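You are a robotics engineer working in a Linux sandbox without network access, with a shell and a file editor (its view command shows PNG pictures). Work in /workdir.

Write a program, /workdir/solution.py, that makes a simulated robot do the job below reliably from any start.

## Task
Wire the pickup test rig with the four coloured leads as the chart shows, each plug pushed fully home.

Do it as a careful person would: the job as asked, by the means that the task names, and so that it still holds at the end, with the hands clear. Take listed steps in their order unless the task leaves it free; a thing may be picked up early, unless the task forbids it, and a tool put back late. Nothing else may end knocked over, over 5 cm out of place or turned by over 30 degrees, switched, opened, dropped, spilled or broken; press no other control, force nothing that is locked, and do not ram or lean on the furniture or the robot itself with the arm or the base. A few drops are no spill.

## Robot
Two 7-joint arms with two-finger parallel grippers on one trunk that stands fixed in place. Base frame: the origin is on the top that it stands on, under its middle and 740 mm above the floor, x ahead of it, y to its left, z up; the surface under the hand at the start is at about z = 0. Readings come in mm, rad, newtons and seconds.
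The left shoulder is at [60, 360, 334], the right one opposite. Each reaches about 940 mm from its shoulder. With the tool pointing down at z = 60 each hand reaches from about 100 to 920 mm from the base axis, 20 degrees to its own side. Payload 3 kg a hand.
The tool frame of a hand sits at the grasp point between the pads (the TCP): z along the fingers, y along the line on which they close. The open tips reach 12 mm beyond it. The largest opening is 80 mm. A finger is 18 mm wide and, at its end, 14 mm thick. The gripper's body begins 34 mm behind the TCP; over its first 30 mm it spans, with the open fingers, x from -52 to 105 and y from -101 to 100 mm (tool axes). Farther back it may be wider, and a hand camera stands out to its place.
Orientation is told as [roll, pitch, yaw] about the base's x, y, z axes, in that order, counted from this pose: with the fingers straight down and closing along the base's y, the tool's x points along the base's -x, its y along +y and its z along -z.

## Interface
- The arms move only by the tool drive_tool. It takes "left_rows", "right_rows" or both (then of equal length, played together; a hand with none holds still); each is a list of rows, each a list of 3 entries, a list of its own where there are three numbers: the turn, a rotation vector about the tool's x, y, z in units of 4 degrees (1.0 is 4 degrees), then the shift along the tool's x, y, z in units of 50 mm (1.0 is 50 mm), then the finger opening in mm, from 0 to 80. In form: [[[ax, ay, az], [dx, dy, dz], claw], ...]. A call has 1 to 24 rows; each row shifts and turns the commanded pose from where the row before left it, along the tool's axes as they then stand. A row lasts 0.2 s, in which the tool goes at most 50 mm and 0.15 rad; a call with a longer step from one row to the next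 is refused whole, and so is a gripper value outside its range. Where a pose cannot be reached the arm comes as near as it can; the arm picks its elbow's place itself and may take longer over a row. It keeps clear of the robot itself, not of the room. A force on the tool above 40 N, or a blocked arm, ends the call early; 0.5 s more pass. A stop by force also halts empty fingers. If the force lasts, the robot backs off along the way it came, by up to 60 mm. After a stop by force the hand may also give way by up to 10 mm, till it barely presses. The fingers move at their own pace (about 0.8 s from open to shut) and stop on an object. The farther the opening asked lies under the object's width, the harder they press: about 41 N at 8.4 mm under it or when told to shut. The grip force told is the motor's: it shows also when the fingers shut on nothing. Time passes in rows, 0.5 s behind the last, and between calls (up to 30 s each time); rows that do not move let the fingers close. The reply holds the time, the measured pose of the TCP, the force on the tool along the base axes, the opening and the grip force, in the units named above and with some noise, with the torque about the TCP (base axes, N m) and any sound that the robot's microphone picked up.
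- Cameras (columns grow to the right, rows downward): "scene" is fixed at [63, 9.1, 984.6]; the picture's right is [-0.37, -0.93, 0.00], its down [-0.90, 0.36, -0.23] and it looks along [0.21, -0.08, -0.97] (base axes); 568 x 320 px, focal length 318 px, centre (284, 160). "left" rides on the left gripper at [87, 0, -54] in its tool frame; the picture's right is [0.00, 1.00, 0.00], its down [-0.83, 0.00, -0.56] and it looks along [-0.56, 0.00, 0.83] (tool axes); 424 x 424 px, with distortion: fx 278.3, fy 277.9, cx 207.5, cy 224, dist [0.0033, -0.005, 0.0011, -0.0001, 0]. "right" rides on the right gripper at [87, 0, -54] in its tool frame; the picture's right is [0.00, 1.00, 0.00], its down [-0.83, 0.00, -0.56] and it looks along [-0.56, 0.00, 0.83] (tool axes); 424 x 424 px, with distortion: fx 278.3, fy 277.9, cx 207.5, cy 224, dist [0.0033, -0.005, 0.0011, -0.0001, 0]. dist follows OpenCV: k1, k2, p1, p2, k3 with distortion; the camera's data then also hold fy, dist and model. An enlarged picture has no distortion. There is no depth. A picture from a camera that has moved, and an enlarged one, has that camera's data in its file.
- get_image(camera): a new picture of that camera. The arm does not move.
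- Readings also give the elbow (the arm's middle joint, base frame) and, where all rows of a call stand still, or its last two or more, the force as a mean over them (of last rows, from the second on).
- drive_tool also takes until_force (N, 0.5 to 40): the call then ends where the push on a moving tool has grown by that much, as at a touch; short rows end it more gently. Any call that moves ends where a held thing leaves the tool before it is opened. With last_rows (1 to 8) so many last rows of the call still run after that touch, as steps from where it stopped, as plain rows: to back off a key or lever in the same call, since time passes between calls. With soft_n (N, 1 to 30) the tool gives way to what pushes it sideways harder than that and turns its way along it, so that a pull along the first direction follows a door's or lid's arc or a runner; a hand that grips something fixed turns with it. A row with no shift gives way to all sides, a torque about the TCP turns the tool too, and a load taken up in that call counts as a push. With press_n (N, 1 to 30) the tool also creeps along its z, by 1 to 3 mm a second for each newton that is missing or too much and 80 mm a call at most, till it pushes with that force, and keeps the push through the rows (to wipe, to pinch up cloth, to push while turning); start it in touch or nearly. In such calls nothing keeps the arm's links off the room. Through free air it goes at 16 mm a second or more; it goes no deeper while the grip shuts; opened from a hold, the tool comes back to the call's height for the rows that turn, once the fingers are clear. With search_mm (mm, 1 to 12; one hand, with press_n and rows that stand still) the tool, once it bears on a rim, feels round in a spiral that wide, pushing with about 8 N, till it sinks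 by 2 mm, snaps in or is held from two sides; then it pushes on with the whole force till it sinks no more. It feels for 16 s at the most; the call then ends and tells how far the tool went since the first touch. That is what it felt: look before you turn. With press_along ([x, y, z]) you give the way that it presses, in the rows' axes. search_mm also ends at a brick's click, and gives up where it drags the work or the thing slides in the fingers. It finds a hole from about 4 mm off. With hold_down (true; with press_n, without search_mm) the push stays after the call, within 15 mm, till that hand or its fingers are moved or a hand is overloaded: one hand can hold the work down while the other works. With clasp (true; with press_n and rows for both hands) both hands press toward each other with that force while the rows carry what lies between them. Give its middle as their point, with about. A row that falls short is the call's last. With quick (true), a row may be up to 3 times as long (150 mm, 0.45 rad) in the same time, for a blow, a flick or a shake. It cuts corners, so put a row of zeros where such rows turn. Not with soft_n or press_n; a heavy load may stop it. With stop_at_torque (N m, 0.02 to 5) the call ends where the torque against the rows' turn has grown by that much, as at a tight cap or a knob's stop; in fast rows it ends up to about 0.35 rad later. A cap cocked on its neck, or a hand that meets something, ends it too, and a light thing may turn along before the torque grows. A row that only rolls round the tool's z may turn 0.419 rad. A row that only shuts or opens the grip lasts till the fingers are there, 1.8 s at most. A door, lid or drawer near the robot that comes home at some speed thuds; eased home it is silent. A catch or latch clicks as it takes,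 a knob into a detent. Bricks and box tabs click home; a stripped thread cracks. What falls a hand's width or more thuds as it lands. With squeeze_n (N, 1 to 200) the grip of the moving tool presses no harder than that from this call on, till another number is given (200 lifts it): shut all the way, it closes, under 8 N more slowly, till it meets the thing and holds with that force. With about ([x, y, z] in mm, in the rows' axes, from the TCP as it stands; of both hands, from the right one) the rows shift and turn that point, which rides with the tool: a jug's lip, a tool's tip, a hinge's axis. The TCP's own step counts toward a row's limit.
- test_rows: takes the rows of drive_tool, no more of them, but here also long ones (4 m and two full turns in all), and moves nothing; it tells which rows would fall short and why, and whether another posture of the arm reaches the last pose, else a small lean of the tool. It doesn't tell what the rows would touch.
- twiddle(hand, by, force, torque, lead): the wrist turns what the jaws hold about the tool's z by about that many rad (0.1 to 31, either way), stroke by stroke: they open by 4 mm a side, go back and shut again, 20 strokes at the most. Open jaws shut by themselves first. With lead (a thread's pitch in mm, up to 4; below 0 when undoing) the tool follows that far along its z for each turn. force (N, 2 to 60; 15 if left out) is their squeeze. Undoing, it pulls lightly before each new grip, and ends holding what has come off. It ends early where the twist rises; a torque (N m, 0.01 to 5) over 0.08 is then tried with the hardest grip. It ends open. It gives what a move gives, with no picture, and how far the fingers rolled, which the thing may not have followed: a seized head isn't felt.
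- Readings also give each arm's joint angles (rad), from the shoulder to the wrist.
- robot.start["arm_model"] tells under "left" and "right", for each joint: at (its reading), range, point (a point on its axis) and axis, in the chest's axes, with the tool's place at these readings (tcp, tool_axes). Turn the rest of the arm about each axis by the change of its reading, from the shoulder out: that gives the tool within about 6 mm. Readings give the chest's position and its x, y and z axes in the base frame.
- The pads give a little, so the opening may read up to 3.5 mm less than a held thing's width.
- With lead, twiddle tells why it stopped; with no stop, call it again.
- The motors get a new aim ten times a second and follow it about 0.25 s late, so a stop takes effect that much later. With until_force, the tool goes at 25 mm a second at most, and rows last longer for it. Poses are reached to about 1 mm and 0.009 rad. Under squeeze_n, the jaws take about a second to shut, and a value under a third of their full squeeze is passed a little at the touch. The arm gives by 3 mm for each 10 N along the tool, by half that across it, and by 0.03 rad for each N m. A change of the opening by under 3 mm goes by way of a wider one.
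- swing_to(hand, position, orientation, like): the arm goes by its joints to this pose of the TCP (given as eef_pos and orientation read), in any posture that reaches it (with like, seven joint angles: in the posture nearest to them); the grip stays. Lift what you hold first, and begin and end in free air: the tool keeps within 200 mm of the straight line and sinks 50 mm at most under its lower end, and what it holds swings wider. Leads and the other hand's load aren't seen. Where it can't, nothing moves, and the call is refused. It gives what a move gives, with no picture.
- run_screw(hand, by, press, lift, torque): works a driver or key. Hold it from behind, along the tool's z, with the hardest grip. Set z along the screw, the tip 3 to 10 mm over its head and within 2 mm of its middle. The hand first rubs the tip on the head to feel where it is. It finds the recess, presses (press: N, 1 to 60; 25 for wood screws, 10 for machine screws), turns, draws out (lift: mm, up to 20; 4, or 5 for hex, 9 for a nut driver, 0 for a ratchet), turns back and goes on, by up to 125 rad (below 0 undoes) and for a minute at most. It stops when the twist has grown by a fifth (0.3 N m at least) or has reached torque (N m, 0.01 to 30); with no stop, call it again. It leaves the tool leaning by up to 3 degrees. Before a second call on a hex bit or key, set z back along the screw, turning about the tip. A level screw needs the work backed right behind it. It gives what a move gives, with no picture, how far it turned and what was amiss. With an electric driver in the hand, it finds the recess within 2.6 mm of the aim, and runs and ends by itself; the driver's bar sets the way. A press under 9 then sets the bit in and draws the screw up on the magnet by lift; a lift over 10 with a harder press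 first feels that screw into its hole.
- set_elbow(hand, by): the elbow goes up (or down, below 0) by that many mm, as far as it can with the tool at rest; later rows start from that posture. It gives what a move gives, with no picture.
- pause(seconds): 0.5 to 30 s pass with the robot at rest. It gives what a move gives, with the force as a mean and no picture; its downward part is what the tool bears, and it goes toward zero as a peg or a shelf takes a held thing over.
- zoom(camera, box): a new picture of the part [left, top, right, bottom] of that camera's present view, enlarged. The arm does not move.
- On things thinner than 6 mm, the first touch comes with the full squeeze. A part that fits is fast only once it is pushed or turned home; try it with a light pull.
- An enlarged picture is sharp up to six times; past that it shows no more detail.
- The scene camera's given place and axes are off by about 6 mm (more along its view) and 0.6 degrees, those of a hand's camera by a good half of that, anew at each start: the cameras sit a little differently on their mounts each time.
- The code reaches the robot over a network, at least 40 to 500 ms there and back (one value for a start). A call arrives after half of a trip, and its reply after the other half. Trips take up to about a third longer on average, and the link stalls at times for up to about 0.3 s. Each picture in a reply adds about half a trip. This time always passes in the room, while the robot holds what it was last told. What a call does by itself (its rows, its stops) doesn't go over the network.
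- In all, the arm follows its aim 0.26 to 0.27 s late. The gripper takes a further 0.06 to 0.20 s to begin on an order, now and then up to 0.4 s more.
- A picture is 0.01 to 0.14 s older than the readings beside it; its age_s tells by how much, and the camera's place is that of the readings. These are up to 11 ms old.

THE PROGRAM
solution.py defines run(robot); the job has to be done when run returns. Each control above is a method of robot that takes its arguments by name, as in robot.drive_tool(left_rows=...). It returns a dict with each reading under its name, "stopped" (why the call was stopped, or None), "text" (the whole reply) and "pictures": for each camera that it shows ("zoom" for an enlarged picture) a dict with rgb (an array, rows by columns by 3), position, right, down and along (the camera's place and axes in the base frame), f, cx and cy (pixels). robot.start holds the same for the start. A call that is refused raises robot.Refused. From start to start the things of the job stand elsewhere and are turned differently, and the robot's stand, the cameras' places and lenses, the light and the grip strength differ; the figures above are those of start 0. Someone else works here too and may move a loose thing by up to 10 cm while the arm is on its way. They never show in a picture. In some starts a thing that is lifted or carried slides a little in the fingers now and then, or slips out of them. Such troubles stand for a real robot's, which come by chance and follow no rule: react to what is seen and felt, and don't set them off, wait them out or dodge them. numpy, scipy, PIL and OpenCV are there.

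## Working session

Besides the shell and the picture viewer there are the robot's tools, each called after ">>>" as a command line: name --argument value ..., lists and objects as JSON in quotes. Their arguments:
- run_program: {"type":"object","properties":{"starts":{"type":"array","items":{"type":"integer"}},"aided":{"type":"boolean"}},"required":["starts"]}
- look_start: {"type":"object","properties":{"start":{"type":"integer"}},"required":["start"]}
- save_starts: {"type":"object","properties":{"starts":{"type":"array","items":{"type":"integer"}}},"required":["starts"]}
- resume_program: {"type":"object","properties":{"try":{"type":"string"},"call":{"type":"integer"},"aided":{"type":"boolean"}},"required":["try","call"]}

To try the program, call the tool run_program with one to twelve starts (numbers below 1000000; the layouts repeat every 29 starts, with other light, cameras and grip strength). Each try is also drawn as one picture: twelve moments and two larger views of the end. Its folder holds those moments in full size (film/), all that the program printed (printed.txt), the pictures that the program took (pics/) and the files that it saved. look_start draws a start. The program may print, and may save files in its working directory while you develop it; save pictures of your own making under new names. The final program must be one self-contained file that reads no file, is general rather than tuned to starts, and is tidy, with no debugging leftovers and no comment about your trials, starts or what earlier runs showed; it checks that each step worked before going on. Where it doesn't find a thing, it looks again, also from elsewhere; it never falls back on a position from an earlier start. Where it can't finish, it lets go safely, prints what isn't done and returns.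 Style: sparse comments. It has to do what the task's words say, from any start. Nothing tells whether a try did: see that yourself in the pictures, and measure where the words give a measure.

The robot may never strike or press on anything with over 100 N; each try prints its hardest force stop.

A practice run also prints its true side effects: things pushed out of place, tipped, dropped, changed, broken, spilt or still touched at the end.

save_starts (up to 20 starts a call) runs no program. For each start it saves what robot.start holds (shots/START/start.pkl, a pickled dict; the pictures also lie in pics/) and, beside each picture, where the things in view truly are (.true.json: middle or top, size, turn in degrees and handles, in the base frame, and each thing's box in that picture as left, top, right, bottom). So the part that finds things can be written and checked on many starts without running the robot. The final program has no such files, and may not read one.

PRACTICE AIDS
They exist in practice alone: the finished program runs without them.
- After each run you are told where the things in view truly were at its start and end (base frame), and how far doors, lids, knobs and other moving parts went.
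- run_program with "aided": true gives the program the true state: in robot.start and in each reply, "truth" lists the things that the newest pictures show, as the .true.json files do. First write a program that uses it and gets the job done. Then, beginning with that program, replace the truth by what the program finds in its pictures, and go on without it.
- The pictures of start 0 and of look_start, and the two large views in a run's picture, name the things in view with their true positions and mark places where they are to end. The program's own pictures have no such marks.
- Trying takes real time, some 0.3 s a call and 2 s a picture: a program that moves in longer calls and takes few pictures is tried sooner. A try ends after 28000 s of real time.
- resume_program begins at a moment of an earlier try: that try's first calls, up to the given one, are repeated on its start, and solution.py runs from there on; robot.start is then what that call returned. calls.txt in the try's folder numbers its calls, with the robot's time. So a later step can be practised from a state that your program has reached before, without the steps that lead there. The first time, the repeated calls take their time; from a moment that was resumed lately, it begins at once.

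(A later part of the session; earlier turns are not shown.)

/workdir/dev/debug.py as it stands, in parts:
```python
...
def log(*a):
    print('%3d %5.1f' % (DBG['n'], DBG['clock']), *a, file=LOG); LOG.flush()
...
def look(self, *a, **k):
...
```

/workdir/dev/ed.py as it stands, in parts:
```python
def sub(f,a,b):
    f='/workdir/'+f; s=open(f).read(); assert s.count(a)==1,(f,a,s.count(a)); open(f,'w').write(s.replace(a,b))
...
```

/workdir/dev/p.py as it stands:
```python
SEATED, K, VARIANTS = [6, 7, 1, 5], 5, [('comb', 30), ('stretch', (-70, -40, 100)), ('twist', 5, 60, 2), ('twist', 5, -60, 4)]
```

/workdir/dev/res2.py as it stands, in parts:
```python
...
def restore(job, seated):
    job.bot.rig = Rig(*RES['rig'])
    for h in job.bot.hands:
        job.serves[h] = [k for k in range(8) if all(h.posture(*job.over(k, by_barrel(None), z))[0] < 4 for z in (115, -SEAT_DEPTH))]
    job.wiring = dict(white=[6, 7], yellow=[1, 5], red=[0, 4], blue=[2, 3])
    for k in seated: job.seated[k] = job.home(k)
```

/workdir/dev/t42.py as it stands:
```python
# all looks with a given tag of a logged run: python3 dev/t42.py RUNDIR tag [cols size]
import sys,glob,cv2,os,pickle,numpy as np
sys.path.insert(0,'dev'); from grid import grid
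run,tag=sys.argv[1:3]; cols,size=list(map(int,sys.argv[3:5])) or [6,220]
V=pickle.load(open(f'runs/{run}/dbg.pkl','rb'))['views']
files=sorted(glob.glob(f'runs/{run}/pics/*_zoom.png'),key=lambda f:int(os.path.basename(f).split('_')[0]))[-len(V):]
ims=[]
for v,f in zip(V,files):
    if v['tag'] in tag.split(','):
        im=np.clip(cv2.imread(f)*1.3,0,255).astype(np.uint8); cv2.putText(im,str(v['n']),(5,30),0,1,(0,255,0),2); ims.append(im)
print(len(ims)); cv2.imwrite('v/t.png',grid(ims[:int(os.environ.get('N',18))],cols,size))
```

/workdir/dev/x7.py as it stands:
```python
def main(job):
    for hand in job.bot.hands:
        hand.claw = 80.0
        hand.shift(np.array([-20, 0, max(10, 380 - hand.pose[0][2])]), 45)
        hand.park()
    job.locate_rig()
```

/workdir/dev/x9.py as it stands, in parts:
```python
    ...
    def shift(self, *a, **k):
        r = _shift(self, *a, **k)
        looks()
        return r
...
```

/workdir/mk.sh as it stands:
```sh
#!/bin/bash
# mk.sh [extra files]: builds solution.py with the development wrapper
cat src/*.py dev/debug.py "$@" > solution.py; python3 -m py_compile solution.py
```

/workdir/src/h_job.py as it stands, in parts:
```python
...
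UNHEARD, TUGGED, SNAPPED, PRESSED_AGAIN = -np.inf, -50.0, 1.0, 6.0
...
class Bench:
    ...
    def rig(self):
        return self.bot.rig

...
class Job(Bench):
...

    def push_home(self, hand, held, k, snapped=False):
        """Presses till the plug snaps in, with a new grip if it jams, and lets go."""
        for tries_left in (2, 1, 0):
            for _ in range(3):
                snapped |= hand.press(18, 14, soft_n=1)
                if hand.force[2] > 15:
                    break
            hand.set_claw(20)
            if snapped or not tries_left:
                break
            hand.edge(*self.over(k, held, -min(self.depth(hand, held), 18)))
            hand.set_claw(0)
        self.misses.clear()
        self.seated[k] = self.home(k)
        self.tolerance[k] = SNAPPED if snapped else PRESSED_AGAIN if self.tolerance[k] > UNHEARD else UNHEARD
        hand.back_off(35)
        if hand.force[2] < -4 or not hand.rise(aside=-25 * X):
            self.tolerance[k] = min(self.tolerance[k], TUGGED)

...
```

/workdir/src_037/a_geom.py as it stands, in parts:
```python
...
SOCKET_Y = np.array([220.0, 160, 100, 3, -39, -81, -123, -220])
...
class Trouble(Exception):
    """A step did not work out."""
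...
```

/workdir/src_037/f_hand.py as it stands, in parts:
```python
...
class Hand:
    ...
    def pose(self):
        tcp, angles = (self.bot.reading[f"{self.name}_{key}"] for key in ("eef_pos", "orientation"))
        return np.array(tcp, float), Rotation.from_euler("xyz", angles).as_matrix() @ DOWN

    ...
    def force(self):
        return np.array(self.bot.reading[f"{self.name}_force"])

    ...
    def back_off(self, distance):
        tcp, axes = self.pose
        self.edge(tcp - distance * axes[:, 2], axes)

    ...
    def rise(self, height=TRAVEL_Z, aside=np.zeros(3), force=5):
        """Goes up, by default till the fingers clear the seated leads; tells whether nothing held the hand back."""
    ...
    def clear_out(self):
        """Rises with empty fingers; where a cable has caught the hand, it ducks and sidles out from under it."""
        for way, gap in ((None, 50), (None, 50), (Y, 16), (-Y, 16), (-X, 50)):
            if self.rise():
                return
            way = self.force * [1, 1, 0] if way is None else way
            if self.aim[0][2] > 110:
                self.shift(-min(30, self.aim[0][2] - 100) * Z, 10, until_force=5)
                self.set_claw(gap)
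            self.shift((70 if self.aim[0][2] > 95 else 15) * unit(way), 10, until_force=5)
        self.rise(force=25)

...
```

```bash
cd /workdir; cut -c1-100 /tmp/o.txt | sed 's/ stopped in row/ STOP/; s/(right.*//; s/(left.*//; s/  */ /g' | awk '/^0/{p=($5 ~ /4|5/)} p'
```

```text
023_start7 438 795.0 push_home ['4', 'False]'] 15
 . r 1 [ 360.8 -108.1 71.4] F [0.3 0.7 0.4] g 19.7
 . r 9 {uf: 5} [ 363.4 -107.9 145.9] F [ 0.7 1.9 -3.1] g 19.7 STOP 5 
 . r 5 {uf: 5} [ 363.7 -107.1 148.7] F [ 1.4 2.2 -3.9] g 19.7 STOP 1 
 . r 3 {uf: 5} [ 363.8 -108.8 120.2] F [ 0.5 -0.7 0.5] g 19.7
 . r 1 [ 363. -107.5 118.8] F [ 1.8 4. -4.9] g 49.1
 . r 4 {uf: 5} [ 355.1 -106.7 118.8] F [ 2.7 4.8 -4.4] g 48.8 STOP 2 
 . r 8 {uf: 5} [ 355.1 -106.3 119.2] F [ 2.8 5.1 -4.7] g 49.1 STOP 1 
 . r 3 {uf: 5} [ 354.9 -106.1 117. ] F [1.2 4.9 0.3] g 49.2 STOP 2 
 . r 1 [ 355. -106.9 117.2] F [ 2.1 5.1 -1.1] g 49.1
 . r 4 {uf: 5} [ 352.8 -108. 116.7] F [ 1.6 6.4 -2.3] g 48.7 STOP 2 
 . r 8 {uf: 5} [ 353.1 -107.5 117.7] F [ 2.9 5.3 -3.9] g 48.8 STOP 1 
 . r 3 {uf: 5} [ 353.3 -107.6 116.1] F [ 1.1 5.1 -0.8] g 48.8 STOP 2 
 . r 1 [ 353. -108. 115.8] F [ 1.4 5.8 -1.9] g 49.1
 . r 4 {uf: 5} [353. -76.9 114.7] F [ 0.1 -3.3 0.7] g 50.5 STOP 4 
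 . r 8 {uf: 5} [353. -76.7 120.5] F [-1.2 -0.6 -0.1] g 49.8 STOP 2 
 . r 8 {uf: 5} [353.3 -76.1 130.2] F [ 1.3 -1.2 -1.7] g 49.8 STOP 2 
 . r 3 {uf: 5} [352.1 -76. 115.4] F [-0.9 1.1 2.4] g 49.8 STOP 3 
 . r 1 [352.1 -75.9 115.5] F [-0.7 1.5 2.2] g 49.8
 . r 4 {uf: 5} [ 352.3 -110.4 115.4] F [-0.2 4.1 0.6] g 49.1 STOP 4 
 . r 8 {uf: 25} [ 353. -108.6 128.7] F [ 4.3 6.7 -11.6] g 48.8 STOP 3 
 . r 7 {uf: 25} [ 353.1 -107.4 137.5] F [ 5.1 7.5 -15.1] g 46.1 STOP 3 
 . r 1 [ 420.2 -329.6 499.9] F [-0.6 0. 1.2] g 79.9
023_start7 545 991.4 push_home ['4', 'False]'] 1
 . l 1 [ 360.1 -108.9 71.8] F [0.3 0.4 1.5] g 19.9
 . l 9 {uf: 5} [ 364.2 -109.4 140.9] F [ 0.6 0.2 -0.4] g 19.8 STOP 4 
 . l 6 {uf: 5} [ 349.4 -108.3 205.1] F [-0.6 -0.7 0.1] g 19.8
 . l 1 [419.9 329.6 500. ] F [ 0.3 -0.7 0. ] g 80.0
024_start5 327 595.5 push_home ['4', 'False]'] 4
 . r 1 [ 410.6 -108.5 73.3] F [0.5 0.9 1.6] g 19.4
 . r 9 {uf: 5} [ 420.5 -107.3 118. ] F [-0.3 0.6 -1. ] g 19.8 STOP 2 
 . r 8 {uf: 5} [ 418.9 -107.9 122.9] F [ 0.9 -0.3 -2.4] g 20.0 STOP 2 
 . r 7 {uf: 5} [ 419.4 -108.2 123.9] F [ 1. 0.3 -2.7] g 20.0 STOP 1 
 . r 7 {uf: 5} [ 419.4 -107.3 125.5] F [ 1.3 1.9 -4.4] g 20.0 STOP 1 
 . r 3 {uf: 5} [ 420.3 -108.8 101.2] F [-0.3 0.5 -0.5] g 19.9
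 . r 1 [ 420.2 -107.9 101.2] F [-0.1 2.4 -0.7] g 49.5
 . r 7 {uf: 5} [462.2 -50.8 99.7] F [-0.5 -0.8 -0.3] g 50.3
 . r 9 {uf: 5} [460. -48.9 205. ] F [ 0.4 -0.2 0.4] g 50.3
 . r 1 [ 419.8 -330. 499.9] F [-0.3 0.1 0. ] g 79.8
026_start5 336 627.4 push_home ['4', 'False]'] 4
 . r 1 [ 410. -108.3 70.7] F [0.5 1.7 1.1] g 19.8
 . r 9 {uf: 5} [ 418.8 -107.5 120.5] F [ 0.1 0.6 -1.3] g 19.8 STOP 3 
 . r 8 {uf: 5} [ 418.1 -107.9 124.4] F [-0.2 1.5 -0.8] g 19.8 STOP 2 
 . r 7 {uf: 5} [ 417.1 -108.2 133.2] F [ 0.1 0.5 -1.4] g 20.0 STOP 2 
 . r 6 {uf: 5} [ 418. -106.8 139.5] F [ 0.4 0.2 -2.5] g 19.9 STOP 2 
 . r 3 {uf: 5} [ 417.9 -107.3 109. ] F [0. 0.1 0.4] g 20.2
 . r 1 [ 417.7 -105.9 108.6] F [ 0.6 4.2 -1. ] g 49.8
 . r 7 {uf: 5} [480.5 -75.9 110.5] F [-2.6 0.1 -0.3] g 50.2
 . r 8 {uf: 5} [481.2 -78.1 205.5] F [ 0.4 -0.7 0.1] g 50.3
 . r 1 [ 419.9 -330.3 500. ] F [-0.2 0.2 -0.9] g 80.0
029_start46 294 509.7 push_home ['4', 'False]'] 3
 . r 1 [ 411. -158.8 71.3] F [0.7 0.9 1.4] g 20.2
 . r 9 {uf: 5} [ 419.4 -158.1 121.6] F [ 0.3 0.5 -0.1] g 20.3 STOP 3 
 . r 8 {uf: 5} [ 418.8 -158.2 127. ] F [ 1.2 0.7 -2.3] g 20.2 STOP 2 
 . r 7 {uf: 5} [ 418.4 -157.8 128.7] F [ 0.8 1.2 -5.4] g 20.0 STOP 1 
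 . r 3 {uf: 5} [ 419.2 -158.8 101.4] F [ 0. -0.9 0.8] g 20.7
 . r 1 [ 419.2 -158.3 101.4] F [-0.3 2.4 0.3] g 49.8
 . r 7 {uf: 5} [457.2 -99.7 102.1] F [0.1 0.4 1. ] g 50.4
 . r 9 {uf: 5} [ 457.5 -100.7 206.1] F [-0.1 0.2 -0.2] g 50.4
 . r 1 [ 420.4 -330.2 500.3] F [ 0.5 0. -0.4] g 80.1
035_start1003 420 886.1 push_home ['4', 'False]'] 4
 . r 1 [ 410.5 -158.5 70.7] F [0.8 0. 1.7] g 20.2
 . r 9 {uf: 5} [ 419.7 -156.8 122.3] F [-0.2 0.5 -0.7] g 20.1 STOP 3 
 . r 8 {uf: 5} [ 417.1 -157.8 127.5] F [ 0.4 1. -3.5] g 20.0 STOP 2 
 . r 7 {uf: 5} [ 417.1 -157.4 129.3] F [ 1.1 1.6 -2.5] g 20.0 STOP 1 
 . r 7 {uf: 5} [ 417.2 -157.2 131. ] F [ 1.4 1.1 -3.6] g 20.0 STOP 1 
 . r 3 {uf: 5} [ 418.1 -159.2 102.3] F [ 0.4 0.5 -0.2] g 20.3
 . r 1 [ 418.1 -158.2 102.2] F [0.1 3.1 0.8] g 49.6
 . r 7 {uf: 5} [ 475.3 -114.1 101.2] F [-1. -0.2 0.1] g 50.6
 . r 9 {uf: 5} [ 473.5 -115.7 204.5] F [-0.4 -0.6 0.5] g 50.6
 . r 1 [ 419.8 -329.9 500. ] F [ 0.6 0. -1. ] g 79.8
035_start1012 316 642.8 push_home ['5', 'False]'] 4
 . r 1 [ 410.9 -200.7 71.2] F [1.3 0.1 0. ] g 20.0
 . r 9 {uf: 5} [ 421.1 -201.3 118.7] F [1.3 1. 0.3] g 20.1 STOP 2 
 . r 8 {uf: 5} [ 419.4 -201.6 122.7] F [ 0.8 0.2 -0.1] g 20.2 STOP 2 
 . r 7 {uf: 5} [ 419.4 -201.4 145.8] F [ 0.6 1. -2.4] g 19.9 STOP 3 
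 . r 5 {uf: 5} [ 419.6 -201.6 150. ] F [0.3 0.3 0.6] g 20.1 STOP 2 
 . r 3 {uf: 5} [ 420.1 -201.3 120.9] F [ 0.8 -1.3 1.5] g 20.8
 . r 1 [ 419.9 -201.1 120.9] F [-0.8 -0.2 1. ] g 49.5
 . r 7 {uf: 5} [ 468.7 -151.3 120.3] F [-1.2 -0.5 0.3] g 49.5
 . r 8 {uf: 5} [ 468.8 -151.7 206.1] F [0.2 0.8 0.5] g 49.5
 . r 1 [ 419.7 -329.9 499.8] F [ 0.8 -0.2 -0.4] g 79.5
036_start1020 707 1083. push_home ['4', 'False]'] 11
 . r 1 [ 410.5 -108.9 70.4] F [ 0.3 0.9 -0.1] g 20.0
 . r 9 {uf: 5} [ 418.6 -108.6 120.9] F [ 0.4 1.2 -2.4] g 19.9 STOP 3 
 . r 8 {uf: 5} [ 419.1 -108.7 123. ] F [ 0.6 0.5 -0.1] g 20.2 STOP 1 
 . r 7 {uf: 5} [ 418.3 -109. 125.7] F [ 1.1 0.6 -3.2] g 20.3 STOP 1 
 . r 3 {uf: 5} [ 419.5 -108.6 101.6] F [-0.1 0.3 -0.7] g 20.1
 . r 1 [ 419.4 -108.3 101.4] F [ 0.2 2.2 -0.6] g 50.1
 . r 7 {uf: 5} [ 424. -106.1 101. ] F [-1.6 -2.2 1.6] g 49.7 STOP 2 
 . r 9 {uf: 5} [ 423.9 -105.6 117. ] F [-0.5 2.8 -2.7] g 49.8 STOP 3 
 . r 8 {uf: 5} [ 423.9 -105.3 120.7] F [-0.5 3.1 -3.1] g 49.7 STOP 2 
 . r 3 {uf: 5} [ 423.7 -107.3 101.7] F [0.2 0.2 1.8] g 49.9
 . r 1 [ 423.6 -107.3 101.7] F [ 0.4 -1.3 1.8] g 49.9
 . r 7 {uf: 5} [ 423.3 -104.9 101.3] F [ 0.6 -2.2 1.4] g 49.4 STOP 2 
 . r 9 {uf: 5} [ 422.8 -102.2 120.8] F [ 0.9 1.7 -1.9] g 50.0 STOP 3 
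 . r 8 {uf: 5} [ 423.8 -102.1 122.7] F [-0.3 3.1 -4.2] g 49.9 STOP 2 
 . r 3 {uf: 5} [ 423. -102.4 102.8] F [-0.4 -0.5 1.3] g 50.1 STOP 3 
 . r 1 [ 423. -102.6 102.9] F [-0.2 -0.4 0. ] g 16.1
 . r 7 {uf: 5} [424.1 -98.6 102.9] F [-0.6 -4.1 1.2] g 17.0 STOP 2 
 . r 9 {uf: 5} [423.4 -97. 205.6] F [-0.4 0.4 0.4] g 16.4
 . r 1 [ 419.7 -330.5 500. ] F [ 0. 0.2 -0.5] g 80.1
036_start1021 304 540.9 push_home ['4', 'False]'] 8
 . r 1 [ 411.2 -158.5 73.5] F [ 0.5 0.5 -0.7] g 20.0
 . r 9 {uf: 5} [ 420.6 -157.8 121.5] F [-0.5 0.8 -3. ] g 19.9 STOP 3 
 . r 8 {uf: 5} [ 420.8 -157.9 122.5] F [-0.3 2. -3.3] g 19.9 STOP 1 
 . r 7 {uf: 5} [ 420.5 -157.6 124.4] F [ 0.4 0.5 -1.6] g 20.0 STOP 1 
 . r 7 {uf: 5} [ 420.2 -158. 126. ] F [ 1. -0.4 -1.7] g 20.0 STOP 1 
 . r 3 {uf: 5} [ 420.8 -158. 100.8] F [ 0. 0.1 -0.4] g 20.0
 . r 1 [ 420.7 -157.7 100.7] F [ 0.7 0.7 -1. ] g 50.1
 . r 7 {uf: 5} [ 436.9 -163.8 99.4] F [-2.1 4.2 -0.3] g 49.5 STOP 3 
 . r 9 {uf: 5} [ 435.8 -163.3 109.5] F [-2.1 5.4 -2. ] g 49.4 STOP 2 
 . r 8 {uf: 5} [ 435.3 -163.3 113.4] F [-2.6 6.6 -4.8] g 49.0 STOP 2 
 . r 2 {uf: 5} [ 437. -164.7 102.3] F [-1. 2.2 0.7] g 49.6
 . r 1 [ 437. -164.7 101.8] F [-2.5 3.4 -0.1] g 49.6
 . r 7 {uf: 5} [ 422.7 -127.6 102. ] F [ 2.1 -0.5 0.3] g 50.3 STOP 5 
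 . r 9 {uf: 5} [ 422.8 -128.4 205.4] F [0.6 0.6 0. ] g 50.1
 . r 1 [ 419.8 -329.9 499.8] F [ 0.5 -0.1 -0.3] g 79.9
```

```bash
cd /workdir; cat > dev/x10.py <<'EOF'
def main(job):
    restore(job, [])
    hand = next(h for h in job.bot.hands if not h.parked)
    hand.claw = 20.0
    hand.look(hand.pose[0] + 15 * Z, 70)
    hand.back_off(35)
    hand.look(hand.pose[0] + 15 * Z, 70)
    hand.shift(np.array(WAY, float), 10, until_force=4)
    hand.look(hand.pose[0] + 15 * Z, 70)
    log('free', hand.rise(aside=-25 * X))
    hand.look(hand.pose[0] + 15 * Z, 70)
EOF
echo "WAY = (5, 40, 0)" > dev/p.py; ./mk.sh dev/res2.py dev/p.py dev/x10.py; for r in 036_start1021 035_start1003 036_start1020 035_start1012; do grep -n -A7 '> push_home.* [45] False' runs/$r/log.txt | grep -B3 'until_force.*stopped' | cut -c1-90 | head -5; echo; done
```

```text
475-305 544.4      . r 14 {'press_n': 18, 'soft_n': 1} [ 411.2 -158.5   73.5] F [ 0.4 -1.6
476-306 546.1      . r 1  [ 411.2 -158.5   73.5] F [ 0.5  0.5 -0.7] g 20.0 q [ 0.6  0.3 -0
477-307 547.1      . r 0 swing err [ 0.4 -0.1  0.5] [ 425.5 -158.5  106.1] F [ 0.5  0.6 -0
478-308 549.0      . r 9 {'until_force': 5} [ 420.6 -157.8  121.5] F [-0.5  0.8 -3. ] g 19
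479-309 550.2      . r 8 {'until_force': 5} [ 420.8 -157.9  122.5] F [-0.3  2.  -3.3] g 19

686-421 889.8      . r 14 {'press_n': 18, 'soft_n': 1} [ 410.3 -158.7   70.3] F [-1.2  0.6
687-422 891.5      . r 1  [ 410.5 -158.5   70.7] F [0.8 0.  1.7] g 20.2 q [ 0.5  0.3 -0.  
688-423 892.8      . r 0 swing err [ 0.1 -0.2  0.5] [ 424.5 -158.6  103.3] F [ 0.  -0.9  0
689-424 894.9      . r 9 {'until_force': 5} [ 419.7 -156.8  122.3] F [-0.2  0.5 -0.7] g 20
690-425 896.4      . r 8 {'until_force': 5} [ 417.1 -157.8  127.5] F [ 0.4  1.  -3.5] g 20

1048-708 1087.0      . r 14 {'press_n': 18, 'soft_n': 1} [ 410.5 -108.9   70.4] F [-1.5 -0
1049-709 1088.7      . r 1  [ 410.5 -108.9   70.4] F [ 0.3  0.9 -0.1] g 20.0 q [ 0.7  0.3 
1050-710 1089.8      . r 0 swing err [-0.1 -0.  -0.6] [ 424.5 -108.8  101.8] F [0.  0.3 0.
1051-711 1091.9      . r 9 {'until_force': 5} [ 418.6 -108.6  120.9] F [ 0.4  1.2 -2.4] g 
1052-712 1093.2      . r 8 {'until_force': 5} [ 419.1 -108.7  123. ] F [ 0.6  0.5 -0.1] g 

528-317 646.4      . r 14 {'press_n': 18, 'soft_n': 1} [ 410.9 -200.7   71.2] F [-2.5 -0.7
529-318 648.1      . r 1  [ 410.9 -200.7   71.2] F [1.3 0.1 0. ] g 20.0 q [0.4 0.2 0.  2.5
530-319 649.2      . r 0 swing err [-0.4 -0.   0. ] [ 424.  -200.8  103.5] F [ 0.2  0.1 -0
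531-320 651.0      . r 9 {'until_force': 5} [ 421.1 -201.3  118.7] F [1.3 1.  0.3] g 20.1 
532-321 652.4      . r 8 {'until_force': 5} [ 419.4 -201.6  122.7] F [ 0.8  0.2 -0.1] g 20
```

>>> resume_program --try "045_start1061" --call 297 --aided true

```text
start 1061: the program ran to its end; ended at 511 s after 9 calls; force stops 0; side effects: none; picture: runs/050_start1061/film.png
truly, at the start (base frame, mm): red patch lead middle [190.0, 58.0, 5.0]; red jack plug middle [154.0, -71.0, 8.0], turned 10.0 degrees; red jack plug middle [207.0, -74.0, 7.0], turned -174.0 degrees; yellow patch lead middle [302.0, 127.0, 3.0]; yellow jack plug middle [317.0, -7.0, 7.0], turned -111.0 degrees; yellow jack plug middle [354.0, 0.0, 7.0], turned -126.0 degrees; blue patch lead middle [276.0, -334.0, 3.0]; blue jack plug middle [210.0, -214.0, 7.0], turned 11.0 degrees; blue jack plug middle [248.0, -200.0, 7.0], turned 5.0 degrees; white patch lead middle [358.0, -304.0, 24.0]; white jack plug middle [305.0, -186.0, 7.0], turned -158.0 degrees; white jack plug middle [343.0, -171.0, 7.0], turned -157.0 degrees; wiring chart middle [617.0, -187.0, 133.0], turned -93.0 degrees
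truly, at the end (base frame, mm): red patch lead middle [429.0, -60.0, 87.0]; red jack plug middle [410.0, -159.0, 51.0], turned 50.0 degrees; red jack plug middle [410.0, 100.0, 51.0], turned 90.0 degrees; yellow patch lead middle [369.0, -78.0, 94.0]; yellow jack plug middle [410.0, 40.0, 51.0], turned 94.0 degrees; yellow jack plug middle [410.0, -201.0, 51.0], turned 127.0 degrees; blue patch lead middle [276.0, -334.0, 3.0]; blue jack plug middle [210.0, -214.0, 7.0], turned 11.0 degrees; blue jack plug middle [248.0, -200.0, 7.0], turned 5.0 degrees; white patch lead middle [366.0, -320.0, 68.0]; white jack plug middle [410.0, -243.0, 51.0], turned 93.0 degrees; wiring chart middle [617.0, -187.0, 133.0], turned -93.0 degrees
Not done: the white plug in selector OUT, the white plug in meter IN, the yellow plug in MIDDLE pickup, the yellow plug in selector IN C, the red plug in NECK pickup, the red plug in selector IN B, the blue plug in BRIDGE pickup, the blue plug in selector IN A.
{}
```

```bash
cd /workdir; cut -c1-200 runs/050_start1061/log.txt | grep -v 'look\| l '
```

```text
  2 503.1      . r 0 swing err [-0.1 -0.3 -0.4] [ 425.  -158.4  103.4] F [-0.1 -0.2 -0.4] g 19.9 q [0.4 0.2 0.1 2.4 0.2 0.9 0.3]
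  4 505.4      . r 5 {'until_force': 4} [ 429.9 -118.3  103.9] F [0.3 0.  0.5] g 19.9 q [0.4 0.3 0.1 2.3 0.2 0.9 0.4]
  6 510.4      . r 9 {'until_force': 5} [ 404.8 -118.   205.2] F [-0.6 -0.2  0.9] g 19.9 q [0.4 0.  0.1 2.4 0.2 1.1 0.4]
  6 510.4 free True
  7 510.4 real 18
```

>>> resume_program --try "036_start1021" --call 306 --aided true

```text
start 1021: the program ran to its end; ended at 556 s after 9 calls; force stops 0; side effects: none; picture: runs/051_start1021/film.png
truly, at the start (base frame, mm): red patch lead middle [234.0, 66.0, 3.0]; red jack plug middle [205.0, -68.0, 7.0], turned -177.0 degrees; red jack plug middle [245.0, -71.0, 7.0], turned -27.0 degrees; yellow patch lead middle [320.0, 117.0, 3.0]; yellow jack plug middle [309.0, -19.0, 7.0], turned -169.0 degrees; yellow jack plug middle [349.0, -17.0, 7.0], turned -163.0 degrees; blue patch lead middle [238.0, -430.0, 3.0]; blue jack plug middle [229.0, -294.0, 7.0], turned -13.0 degrees; blue jack plug middle [269.0, -297.0, 7.0], turned -19.0 degrees; white patch lead middle [320.0, -344.0, 3.0]; white jack plug middle [304.0, -208.0, 7.0], turned -10.0 degrees; white jack plug middle [344.0, -209.0, 7.0], turned -10.0 degrees; wiring chart middle [621.0, -17.0, 133.0], turned -94.0 degrees
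truly, at the end (base frame, mm): red patch lead middle [440.0, -60.0, 91.0]; red jack plug middle [410.0, 100.0, 51.0], turned -89.0 degrees; red jack plug middle [410.0, -159.0, 51.0], turned -48.0 degrees; yellow patch lead middle [320.0, 117.0, 3.0]; yellow jack plug middle [309.0, -19.0, 7.0], turned -169.0 degrees; yellow jack plug middle [349.0, -17.0, 7.0], turned -163.0 degrees; blue patch lead middle [345.0, -104.0, 107.0]; blue jack plug middle [410.0, -20.0, 51.0], turned 118.0 degrees; blue jack plug middle [410.0, -117.0, 51.0], turned 91.0 degrees; white patch lead middle [344.0, -312.0, 111.0]; white jack plug middle [410.0, -243.0, 51.0], turned 84.0 degrees; wiring chart middle [621.0, -17.0, 133.0], turned -94.0 degrees
Not done: the white plug in selector OUT, the white plug in meter IN, the yellow plug in MIDDLE pickup, the yellow plug in selector IN C, the red plug in NECK pickup, the red plug in selector IN B, the blue plug in BRIDGE pickup, the blue plug in selector IN A.
{}
```

>>> resume_program --try "035_start1012" --call 318 --aided true

```text
start 1012: the program ran to its end; ended at 654 s after 9 calls; force stops 0; side effects: none; picture: runs/052_start1012/film.png
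truly, at the start (base frame, mm): red patch lead middle [257.0, 53.0, 3.0]; red jack plug middle [214.0, -77.0, 7.0], turned 177.0 degrees; red jack plug middle [253.0, -83.0, 7.0], turned -120.0 degrees; yellow patch lead middle [285.0, 107.0, 5.0]; yellow jack plug middle [338.0, -20.0, 7.0], turned -155.0 degrees; yellow jack plug middle [357.0, -6.0, 7.0], turned -156.0 degrees; blue patch lead middle [245.0, -342.0, 3.0]; blue jack plug middle [217.0, -207.0, 7.0], turned -5.0 degrees; blue jack plug middle [257.0, -205.0, 7.0], turned -11.0 degrees; white patch lead middle [337.0, -357.0, 3.0]; white jack plug middle [306.0, -224.0, 7.0], turned -3.0 degrees; white jack plug middle [346.0, -221.0, 7.0], turned -3.0 degrees; wiring chart middle [616.0, -95.0, 133.0], turned -95.0 degrees; pickup cover middle [385.0, 305.0, 17.0], turned -90.0 degrees
truly, at the end (base frame, mm): red patch lead middle [257.0, 53.0, 3.0]; red jack plug middle [214.0, -77.0, 7.0], turned 177.0 degrees; red jack plug middle [253.0, -83.0, 7.0], turned -16.0 degrees; yellow patch lead middle [437.0, -98.0, 96.0]; yellow jack plug middle [410.0, 40.0, 51.0], turned -81.0 degrees; yellow jack plug middle [324.0, -160.0, 20.0], turned 56.0 degrees; blue patch lead middle [245.0, -342.0, 3.0]; blue jack plug middle [217.0, -207.0, 7.0], turned -5.0 degrees; blue jack plug middle [257.0, -205.0, 7.0], turned -11.0 degrees; white patch lead middle [341.0, -308.0, 107.0]; white jack plug middle [410.0, -340.0, 51.0], turned 87.0 degrees; white jack plug middle [410.0, -243.0, 51.0], turned 45.0 degrees; wiring chart middle [616.0, -95.0, 133.0], turned -95.0 degrees
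Not done: the white plug in selector OUT, the white plug in meter IN, the yellow plug in MIDDLE pickup, the yellow plug in selector IN C, the red plug in NECK pickup, the red plug in selector IN B, the blue plug in BRIDGE pickup, the blue plug in selector IN A.
{}
```

>>> resume_program --try "035_start1003" --call 422 --aided true

```text
start 1003: the program ran to its end; ended at 897 s after 9 calls; force stops 0; side effects: none; picture: runs/053_start1003/film.png
truly, at the start (base frame, mm): red patch lead middle [190.0, 58.0, 5.0]; red jack plug middle [154.0, -71.0, 8.0], turned 10.0 degrees; red jack plug middle [207.0, -74.0, 7.0], turned -174.0 degrees; yellow patch lead middle [302.0, 127.0, 3.0]; yellow jack plug middle [317.0, -7.0, 7.0], turned -111.0 degrees; yellow jack plug middle [354.0, 0.0, 7.0], turned -126.0 degrees; blue patch lead middle [276.0, -334.0, 3.0]; blue jack plug middle [210.0, -214.0, 7.0], turned 11.0 degrees; blue jack plug middle [248.0, -200.0, 7.0], turned 5.0 degrees; white patch lead middle [358.0, -304.0, 24.0]; white jack plug middle [305.0, -186.0, 7.0], turned -158.0 degrees; white jack plug middle [343.0, -171.0, 7.0], turned -157.0 degrees; wiring chart middle [617.0, -187.0, 133.0], turned -93.0 degrees; pickup cover middle [385.0, 305.0, 17.0], turned -90.0 degrees
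truly, at the end (base frame, mm): red patch lead middle [358.0, -23.0, 87.0]; red jack plug middle [205.0, -90.0, 7.0], turned 113.0 degrees; red jack plug middle [410.0, 100.0, 51.0], turned 85.0 degrees; yellow patch lead middle [381.0, -78.0, 96.0]; yellow jack plug middle [410.0, 40.0, 51.0], turned 94.0 degrees; yellow jack plug middle [410.0, -201.0, 51.0], turned 132.0 degrees; blue patch lead middle [276.0, -334.0, 3.0]; blue jack plug middle [210.0, -214.0, 7.0], turned 11.0 degrees; blue jack plug middle [248.0, -200.0, 7.0], turned 5.0 degrees; white patch lead middle [374.0, -325.0, 68.0]; white jack plug middle [410.0, -340.0, 51.0], turned 134.0 degrees; white jack plug middle [410.0, -243.0, 51.0], turned 95.0 degrees; wiring chart middle [617.0, -187.0, 133.0], turned -93.0 degrees
Not done: the white plug in selector OUT, the white plug in meter IN, the yellow plug in MIDDLE pickup, the yellow plug in selector IN C, the red plug in NECK pickup, the red plug in selector IN B, the blue plug in BRIDGE pickup, the blue plug in selector IN A.
{}
```

```bash
cd /workdir; cut -c1-200 runs/051_start1021/log.txt | grep -v 'look\| l '; python3 dev/t42.py 050_start1061 main 4 300; cp v/t.png v/a.png; python3 dev/t42.py 051_start1021 main 4 300; python3 -c "
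import cv2,numpy as np
cv2.imwrite('v/t.png',np.vstack([cv2.imread('v/a.png'),cv2.imread('v/t.png')]))"
```

```text
  2 548.2      . r 0 swing err [ 0.2  0.2 -0.3] [ 425.6 -158.2  105.4] F [-0.4 -0.1 -0.7] g 20.3 q [ 0.5  0.2 -0.1  2.4  0.2  0.9  0.3]
  4 550.9      . r 5 {'until_force': 4} [ 429.7 -117.7  105.9] F [0.  0.8 0.6] g 20.1 q [ 0.6  0.3 -0.1  2.3  0.3  0.9  0.3]
  6 556.0      . r 9 {'until_force': 5} [ 405.6 -118.3  204.4] F [ 0.3  0.6 -0.3] g 20.1 q [ 0.6  0.  -0.   2.4  0.2  1.1  0.4]
  6 556.0 free True
  7 556.0 real 18
4
4
```

View /workdir/v/t.png

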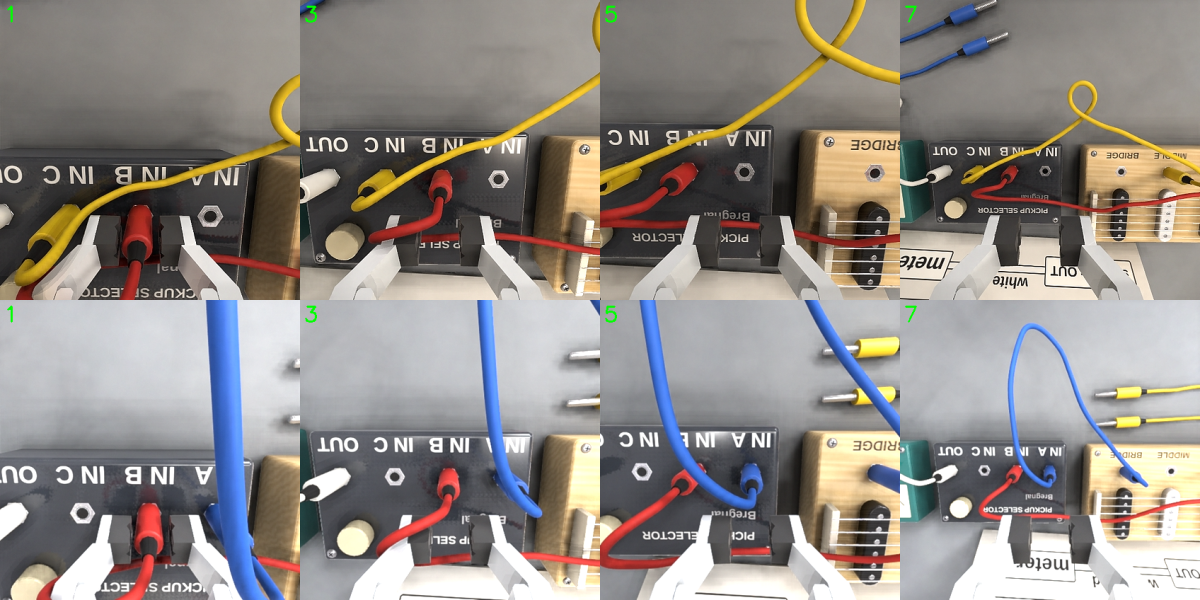

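```bash
cd /workdir
cp -r src src_045; cat src/g_grasp.py src/d_trace.py; cat dev/ed.py
```

```text
HOVER = 105.0


@functools.lru_cache(None)
def hand_points(opening):
    boxes = hand_boxes(opening)
    return surface_points(boxes[:6], 5.0), surface_points(boxes[6:9], 12.0)


Grip = collections.namedtuple("Grip", "plug along width opening way skew roll lean reach", defaults=(0, 0, 0, 0))


class Grasp:
    """A tool pose from above on a plug or a piece of cable. With way 1 the camera is on the side of the tip."""

    def __init__(self, rig, grip):
        self.grip, self.plug, self.opening = grip, grip.plug, float(grip.opening)
        self.hand = self.joints = self.cost = None
        self.lengthwise = grip.skew > 45
        slope = np.degrees(np.arcsin(grip.way * self.plug.axis[2]))
        self.axes = (turn(Z, grip.skew) @ frame(-Z, grip.way * self.plug.axis) @ turn(X, grip.roll)
                     @ turn(Y, grip.lean + slope - np.clip(slope, -12, 12)))
        held = self.plug.at(grip.along)
        lowest = held[2] + RELIEF_R if self.lengthwise else rig.floor(held) + 1.6
        tips = np.array([[x, y, 11.8] for x in (-7, 7) for y in (-self.opening / 2 - 14, self.opening / 2 + 14)])
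        self.depth = max(1.5, ((tips @ self.axes[2]).min() + held[2] - lowest) / self.axes[2, 2])
        self.tcp = held - self.depth * self.axes[:, 2]
        self.overhead = self.tcp + max(TRAVEL_Z - self.tcp[2], HOVER) * Z
        self.leeway = 1.5 if self.lengthwise else 10.8 - self.depth

    def clearance(self, rig, others):
        fingers, body = (self.tcp + points @ self.axes.T for points in hand_points(self.opening))
        points = np.vstack([fingers, body])
        gap = min(rig.distance(points[points[:, 2] < 70]).min(initial=50) - 0.7, body[:, 2].min() - 16)
        if not self.lengthwise:
            gap = min(gap, self.plug.distance(fingers).min() + 1, 4 * (10.4 - self.depth))
        for other in others if gap > 0 else []:
            if np.linalg.norm(other.middle - self.tcp) < 170:
                near = points[np.linalg.norm(points - other.middle, axis=1) < TIP + 10]
                gap = min(gap, other.distance(near).min(initial=50))
        return gap

    def clutter(self, view):
        """How much of the ground under the fingertips is covered by leads, and between them by other leads."""
        half, xs = self.opening / 2, np.arange(-9, 10, 3)
        under = level_grid(xs, np.outer([-1, 1], half + np.arange(-2, 16, 3)).ravel(), 9)
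        between = level_grid(xs, np.outer([-1, 1], np.linspace(5, half, 3)).ravel(), 9)
        areas = [(under, colour) for colour in COLOURS] + [(between, c) for c in COLOURS if c != self.plug.colour]
        return max(ramp(view.sample(view.map(colour), area @ self.axes.T + self.tcp), 0.3, 0.8).mean()
                   for area, colour in areas if not (self.lengthwise and colour == self.plug.colour))


def shaft_grips(plug):
    """Grips from which the plug can be handed over, each with its cost."""
    options = itertools.product((20, 14), (0, -12, 12, -24, 24), (0, -4, 4, -8, 8), (0, 10, -10))
    return [(abs(skew) / 10 + abs(roll) / 5 + abs(lean) / 10 + (opening < 20),
             Grip(plug, 24, 2 * SHAFT_R, opening, 1, skew, roll, lean)) for opening, skew, roll, lean in options]


def barrel_grips(plug, rig):
    """Grips for moving a plug: across the barrel, or lengthwise on the top of its ends, which fits beside a box."""
    grips = [(abs(skew) / 10 + (opening < 26), Grip(plug, BARREL_MIDDLE, 2 * BARREL_R, opening, way, skew))
             for opening, way, skew in itertools.product((26, 21), (1, -1), (0, -15, 15))]
    along_boxes = np.clip((rig.yaw - np.degrees(np.arctan2(plug.axis[1], plug.axis[0]))) % 180, 82, 98)
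    options = itertools.product((0, -3, 3, -5, 5, -7, 7, -8.5, 8.5), (90, 83, 97, along_boxes), (1, -1))
    for aside, skew, way in options if abs(plug.axis[2]) < 0.12 else []:
        moved = Plug(plug.colour, plug.middle + aside * np.cross(Z, plug.axis), plug.axis)
        grips.append((2 + abs(aside) / 3 + abs(skew - 90) / 7,
                      Grip(moved, BARREL_MIDDLE, BARREL_FRONT - BARREL_REAR, 44, way, skew)))
    return grips


def cable_grips(colour, path):
    """Grips on a cable that is given from its loose plug on; the nearer to the plug, the better."""
    grips = []
    for k in range(2, min(len(path) - 1, 34), 2):
        tangent = unit(path[k - 1] - path[k + 1])
        if abs(tangent[2]) < 0.75:
            piece, reach = Plug(colour, np.r_[path[k, :2], max(path[k, 2], 6.0)], tangent * [1, 1, 0]), k * CABLE_STEP
            grips += [(abs(reach - 20) / 20 + abs(skew) / 15 + 3 * abs(tangent[2]) + (opening < 26),
                       Grip(piece, 0, 2 * CABLE_R, opening, way, skew, reach=reach))
                      for opening, way, skew in itertools.product((26, 18), (1, -1), (0, -25, 25))]
    return grips


def plan_grasp(grips, hands, others, view):
    """The cheapest of the grips that one of the hands can reach without touching anything else, or None."""
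    tickets, postures_left = itertools.count(), 70
    queue = sorted((cost, next(tickets), grip, None, None) for cost, grip in grips)
    while queue and hands:
        cost, _, grip, hand, joints = heapq.heappop(queue)
        rig = hands[0].bot.rig
        grasp = Grasp(rig, grip)
        if hand is None:
            gap = grasp.clearance(rig, others)
            if gap > 0.8:
                eye = grasp.tcp + HOVER * Z + grasp.axes @ view.camera.place
                hidden = rig.hides(grip.plug.at(BARREL_MIDDLE) - 6 * Z, eye)
                cost += max(0, 4 - gap) + 20 * grasp.clutter(view) + 5 * hidden + 1
                for hand in hands:
                    heapq.heappush(queue, (cost, next(tickets), grip, hand, None))
        elif joints is not None:
            if hand.follows([grasp.tcp, grasp.overhead], grasp.axes, joints):
                grasp.hand, grasp.joints, grasp.cost = hand, joints, cost
                return grasp
        elif postures_left:
            postures_left -= 1
            strain, joints = hand.posture(grasp.tcp, grasp.axes)
            if joints is not None:
                cost += strain + 0.25 * (joints[6] + 0.8) ** 2 - 1
                heapq.heappush(queue, (cost, next(tickets), grip, hand, joints))
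    return None


def cable_scores(view, colour, points, tangents, rig):
    """How much a view looks like a cable at these points; where it cannot tell, a little above nothing."""
    across = unit(np.cross(tangents, points - view.eye))
    probes = points[:, None] + np.array([-5.0, -0.8, 0.8, 5])[:, None] * across[:, None]
    values = view.sample(view.map(colour), probes)
    middle = values[:, 1:3].mean(1)
    ridge = np.clip(middle - (values[:, 0] + values[:, 3]) / 2, 0, 0.7) / 0.7 * ramp(middle, 0, 0.3)
    return np.where(view.sees(points) & ~rig.hides(points, view.eye), ridge, 0.15)


def trace_cable(plug, views, rig, length):
    """Points along the cable from a plug's tail on, as far as the views bear them out."""
    random = np.random.default_rng(0)
    paths = plug.at(TAIL) + random.normal(0, 1.5, (200, 1, 3))
    tangents, gains = unit(random.normal(0, 0.15, (200, 3)) - plug.axis), np.zeros((200, 1))
    for _ in range(int(length / CABLE_STEP)):
        parent = np.repeat(np.arange(len(paths)), 16)
        bend = random.normal(0, 0.17, (len(parent), 3))
        ahead = unit(tangents[parent] + bend)
        points = paths[parent, -1] + CABLE_STEP * ahead
        scores = np.array([cable_scores(view, plug.colour, points, ahead, rig) for view in views])
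        buried = np.maximum(1 - points[:, 2], 0) + np.maximum(-rig.distance(points) - 3, 0)
        gain = (scores.mean(0) + np.sort(scores, 0)[-2]) / 2 - 0.8 * (bend ** 2).sum(1) - 0.2 * buried
        order = np.argsort(-gains[parent].sum(1) - gain)
        cells = np.column_stack([points[order] / 2, ahead[order] * 4]).round()
        keep = order[np.sort(np.unique(cells, axis=0, return_index=True)[1])[:400]]
        paths = np.concatenate([paths[parent[keep]], points[keep, None]], 1)
        tangents, gains = ahead[keep], np.column_stack([gains[parent[keep]], gain[keep]])
    return paths[0, :np.cumsum(gains[0] - 0.3).argmax() + 1]
def sub(f,a,b):
    f='/workdir/'+f; s=open(f).read(); assert s.count(a)==1,(f,a,s.count(a)); open(f,'w').write(s.replace(a,b))
def block(f,start,end,new):
    f='/workdir/'+f; s=open(f).read(); i=s.index(start); j=s.index(end,i) if end else len(s); open(f,'w').write(s[:i]+new+s[j:])
A,B,C,D,T,E,H,G,J='src/a_geom.py src/b_view.py src/c_rig.py src/d_plug.py src/d_trace.py src/e_arm.py src/f_hand.py src/g_grasp.py src/h_job.py'.split(); DBG='dev/debug.py'
```

```bash
cd /workdir; python3 - <<'EOF'
exec(open('dev/ed.py').read())
sub(J,'''        hand.back_off(35)
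        if hand.force[2] < -4 or not hand.rise(aside=-25 * X):
            self.tolerance[k] = min(self.tolerance[k], TUGGED)
''','''        if not self.withdraw(hand, k):
            self.tolerance[k] = min(self.tolerance[k], TUGGED)
''')
sub(J,'''    def push_home(self''','''    def withdraw(self, hand, k):
        """Leaves a seated plug; tells whether that went without a tug at its cable."""
        hand.back_off(35)
        tugged, ends = hand.force[2] < -4, self.wiring[self.seated[k].colour]
        if all(end in self.seated for end in ends):
            # The cable may run round a finger; a step toward its other end leads out of that bight.
            way = np.sign(SOCKET_Y[ends].mean() - SOCKET_Y[k])
            hand.shift(self.rig.axes @ [5, 40 * way, 0], 10, until_force=4)
        return hand.rise(aside=-25 * X) and not tugged

    def push_home(self''')
sub(H,'''        for way, gap in ((None, 50), (None, 50), (Y, 16), (-Y, 16), (-X, 50)):''','''        for gap, way in itertools.product((16, 50), (None, 0.4 * X + Y, 0.4 * X - Y, -X)):''')
EOF
grep -n "wiring\b" src/d_chart.py; sed -n '/^def read_chart/,$p' src/d_chart.py; ./mk.sh dev/x7.py
```

```text
def read_chart(left, right):
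    """The two sockets of each lead from the labels on both sides of the chart, or None if they make no sense."""
    if any(sorted(colour for _, colour in labels) != sorted(COLOURS) for labels in (left, right)):
        return None
    models = [printed(name) for name in SOCKET_NAMES]
    costs = np.array([[mismatch(text, model) for model in models] for text, _ in left + right])
    rows, sockets = linear_sum_assignment(costs)
    if (costs[rows, sockets] - costs.min(1)).max() > 0.5 or costs[rows, sockets].max() > 9:
        return None
    return {colour: [int(k) for k, (_, bar) in zip(sockets, left + right) if bar == colour] for colour in COLOURS}
```

>>> run_program --starts '[1061]' --aided true

```text
start 1061: the program ran to its end; ended at 42 s after 28 calls; force stops 0; side effects: none; picture: runs/054_start1061/film.png
truly, at the start (base frame, mm): red patch lead middle [190.0, 58.0, 5.0]; red jack plug middle [154.0, -71.0, 8.0], turned 10.0 degrees; red jack plug middle [207.0, -74.0, 7.0], turned -174.0 degrees; yellow patch lead middle [302.0, 127.0, 3.0]; yellow jack plug middle [317.0, -7.0, 7.0], turned -111.0 degrees; yellow jack plug middle [354.0, 0.0, 7.0], turned -126.0 degrees; blue patch lead middle [276.0, -334.0, 3.0]; blue jack plug middle [210.0, -214.0, 7.0], turned 11.0 degrees; blue jack plug middle [248.0, -200.0, 7.0], turned 5.0 degrees; white patch lead middle [358.0, -304.0, 24.0]; white jack plug middle [305.0, -186.0, 7.0], turned -158.0 degrees; white jack plug middle [343.0, -171.0, 7.0], turned -157.0 degrees; wiring chart middle [617.0, -187.0, 133.0], turned -93.0 degrees
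truly, at the end (base frame, mm): red patch lead middle [190.0, 58.0, 5.0]; red jack plug middle [154.0, -71.0, 8.0], turned 10.0 degrees; red jack plug middle [207.0, -74.0, 7.0], turned -174.0 degrees; yellow patch lead middle [302.0, 127.0, 3.0]; yellow jack plug middle [317.0, -7.0, 7.0], turned -111.0 degrees; yellow jack plug middle [354.0, 0.0, 7.0], turned -126.0 degrees; blue patch lead middle [276.0, -334.0, 3.0]; blue jack plug middle [210.0, -214.0, 7.0], turned 11.0 degrees; blue jack plug middle [248.0, -200.0, 7.0], turned 5.0 degrees; white patch lead middle [358.0, -304.0, 24.0]; white jack plug middle [305.0, -186.0, 7.0], turned -158.0 degrees; white jack plug middle [343.0, -171.0, 7.0], turned -157.0 degrees
Not done: no lead is wired.
{}
```

```bash
cd /workdir; python3 dev/mkres3.py 054_start1061 '[6,7,1,5,0]' 4; cat > dev/lim.py <<'EOF'
_step = Job.step
def step(self, leads):
    DBG['steps'] = DBG.get('steps', 0) + 1
    if DBG['steps'] > STEPS or leads[0] != 'red': raise Trouble('enough')
    return _step(self, leads)
Job.step = step
EOF
echo "STEPS = 3" > dev/p.py; ./mk.sh dev/res3.py dev/p.py dev/lim.py
```

```text
(no output)
```

>>> resume_program --try "045_start1061" --call 328 --aided true

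```text
start 1061: the program ran to its end; ended at 718 s after 141 calls; force stops 2, the hardest at 72 N; side effects: none; picture: runs/055_start1061/film.png
truly, at the start (base frame, mm): red patch lead middle [190.0, 58.0, 5.0]; red jack plug middle [154.0, -71.0, 8.0], turned 10.0 degrees; red jack plug middle [207.0, -74.0, 7.0], turned -174.0 degrees; yellow patch lead middle [302.0, 127.0, 3.0]; yellow jack plug middle [317.0, -7.0, 7.0], turned -111.0 degrees; yellow jack plug middle [354.0, 0.0, 7.0], turned -126.0 degrees; blue patch lead middle [276.0, -334.0, 3.0]; blue jack plug middle [210.0, -214.0, 7.0], turned 11.0 degrees; blue jack plug middle [248.0, -200.0, 7.0], turned 5.0 degrees; white patch lead middle [358.0, -304.0, 24.0]; white jack plug middle [305.0, -186.0, 7.0], turned -158.0 degrees; white jack plug middle [343.0, -171.0, 7.0], turned -157.0 degrees; wiring chart middle [617.0, -187.0, 133.0], turned -93.0 degrees
truly, at the end (base frame, mm): red patch lead middle [342.0, -3.0, 49.0]; red jack plug middle [281.0, -123.0, 7.0], turned 161.0 degrees; red jack plug middle [410.0, 100.0, 52.0], turned 89.0 degrees; yellow patch lead middle [377.0, -82.0, 81.0]; yellow jack plug middle [410.0, 40.0, 51.0], turned 94.0 degrees; yellow jack plug middle [410.0, -201.0, 51.0], turned 130.0 degrees; blue patch lead middle [276.0, -334.0, 3.0]; blue jack plug middle [210.0, -214.0, 7.0], turned 11.0 degrees; blue jack plug middle [248.0, -200.0, 7.0], turned 5.0 degrees; white patch lead middle [366.0, -320.0, 68.0]; white jack plug middle [410.0, -340.0, 51.0], turned 138.0 degrees; white jack plug middle [410.0, -243.0, 51.0], turned 93.0 degrees
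The red lead needs another try: no red plug was found.
solution.py", line 1677, in run
    self.step(sorted(leads, key=lambda colour: self.setbacks[colour] // 9))
    ~~~~~~~~~^^^^^^^^^^^^^^^^^^^^^^^^^^^^^^^^^^^^^^^^^^^^^^^^^^^^^^^^^^^^^^
  File "solution.py", line 1811, in step
    if DBG['steps'] > STEPS or leads[0] != 'red': raise Trouble('enough')
                                                  ^^^^^^^^^^^^^^^^^^^^^^^
<run_path>.Trouble: enough
```

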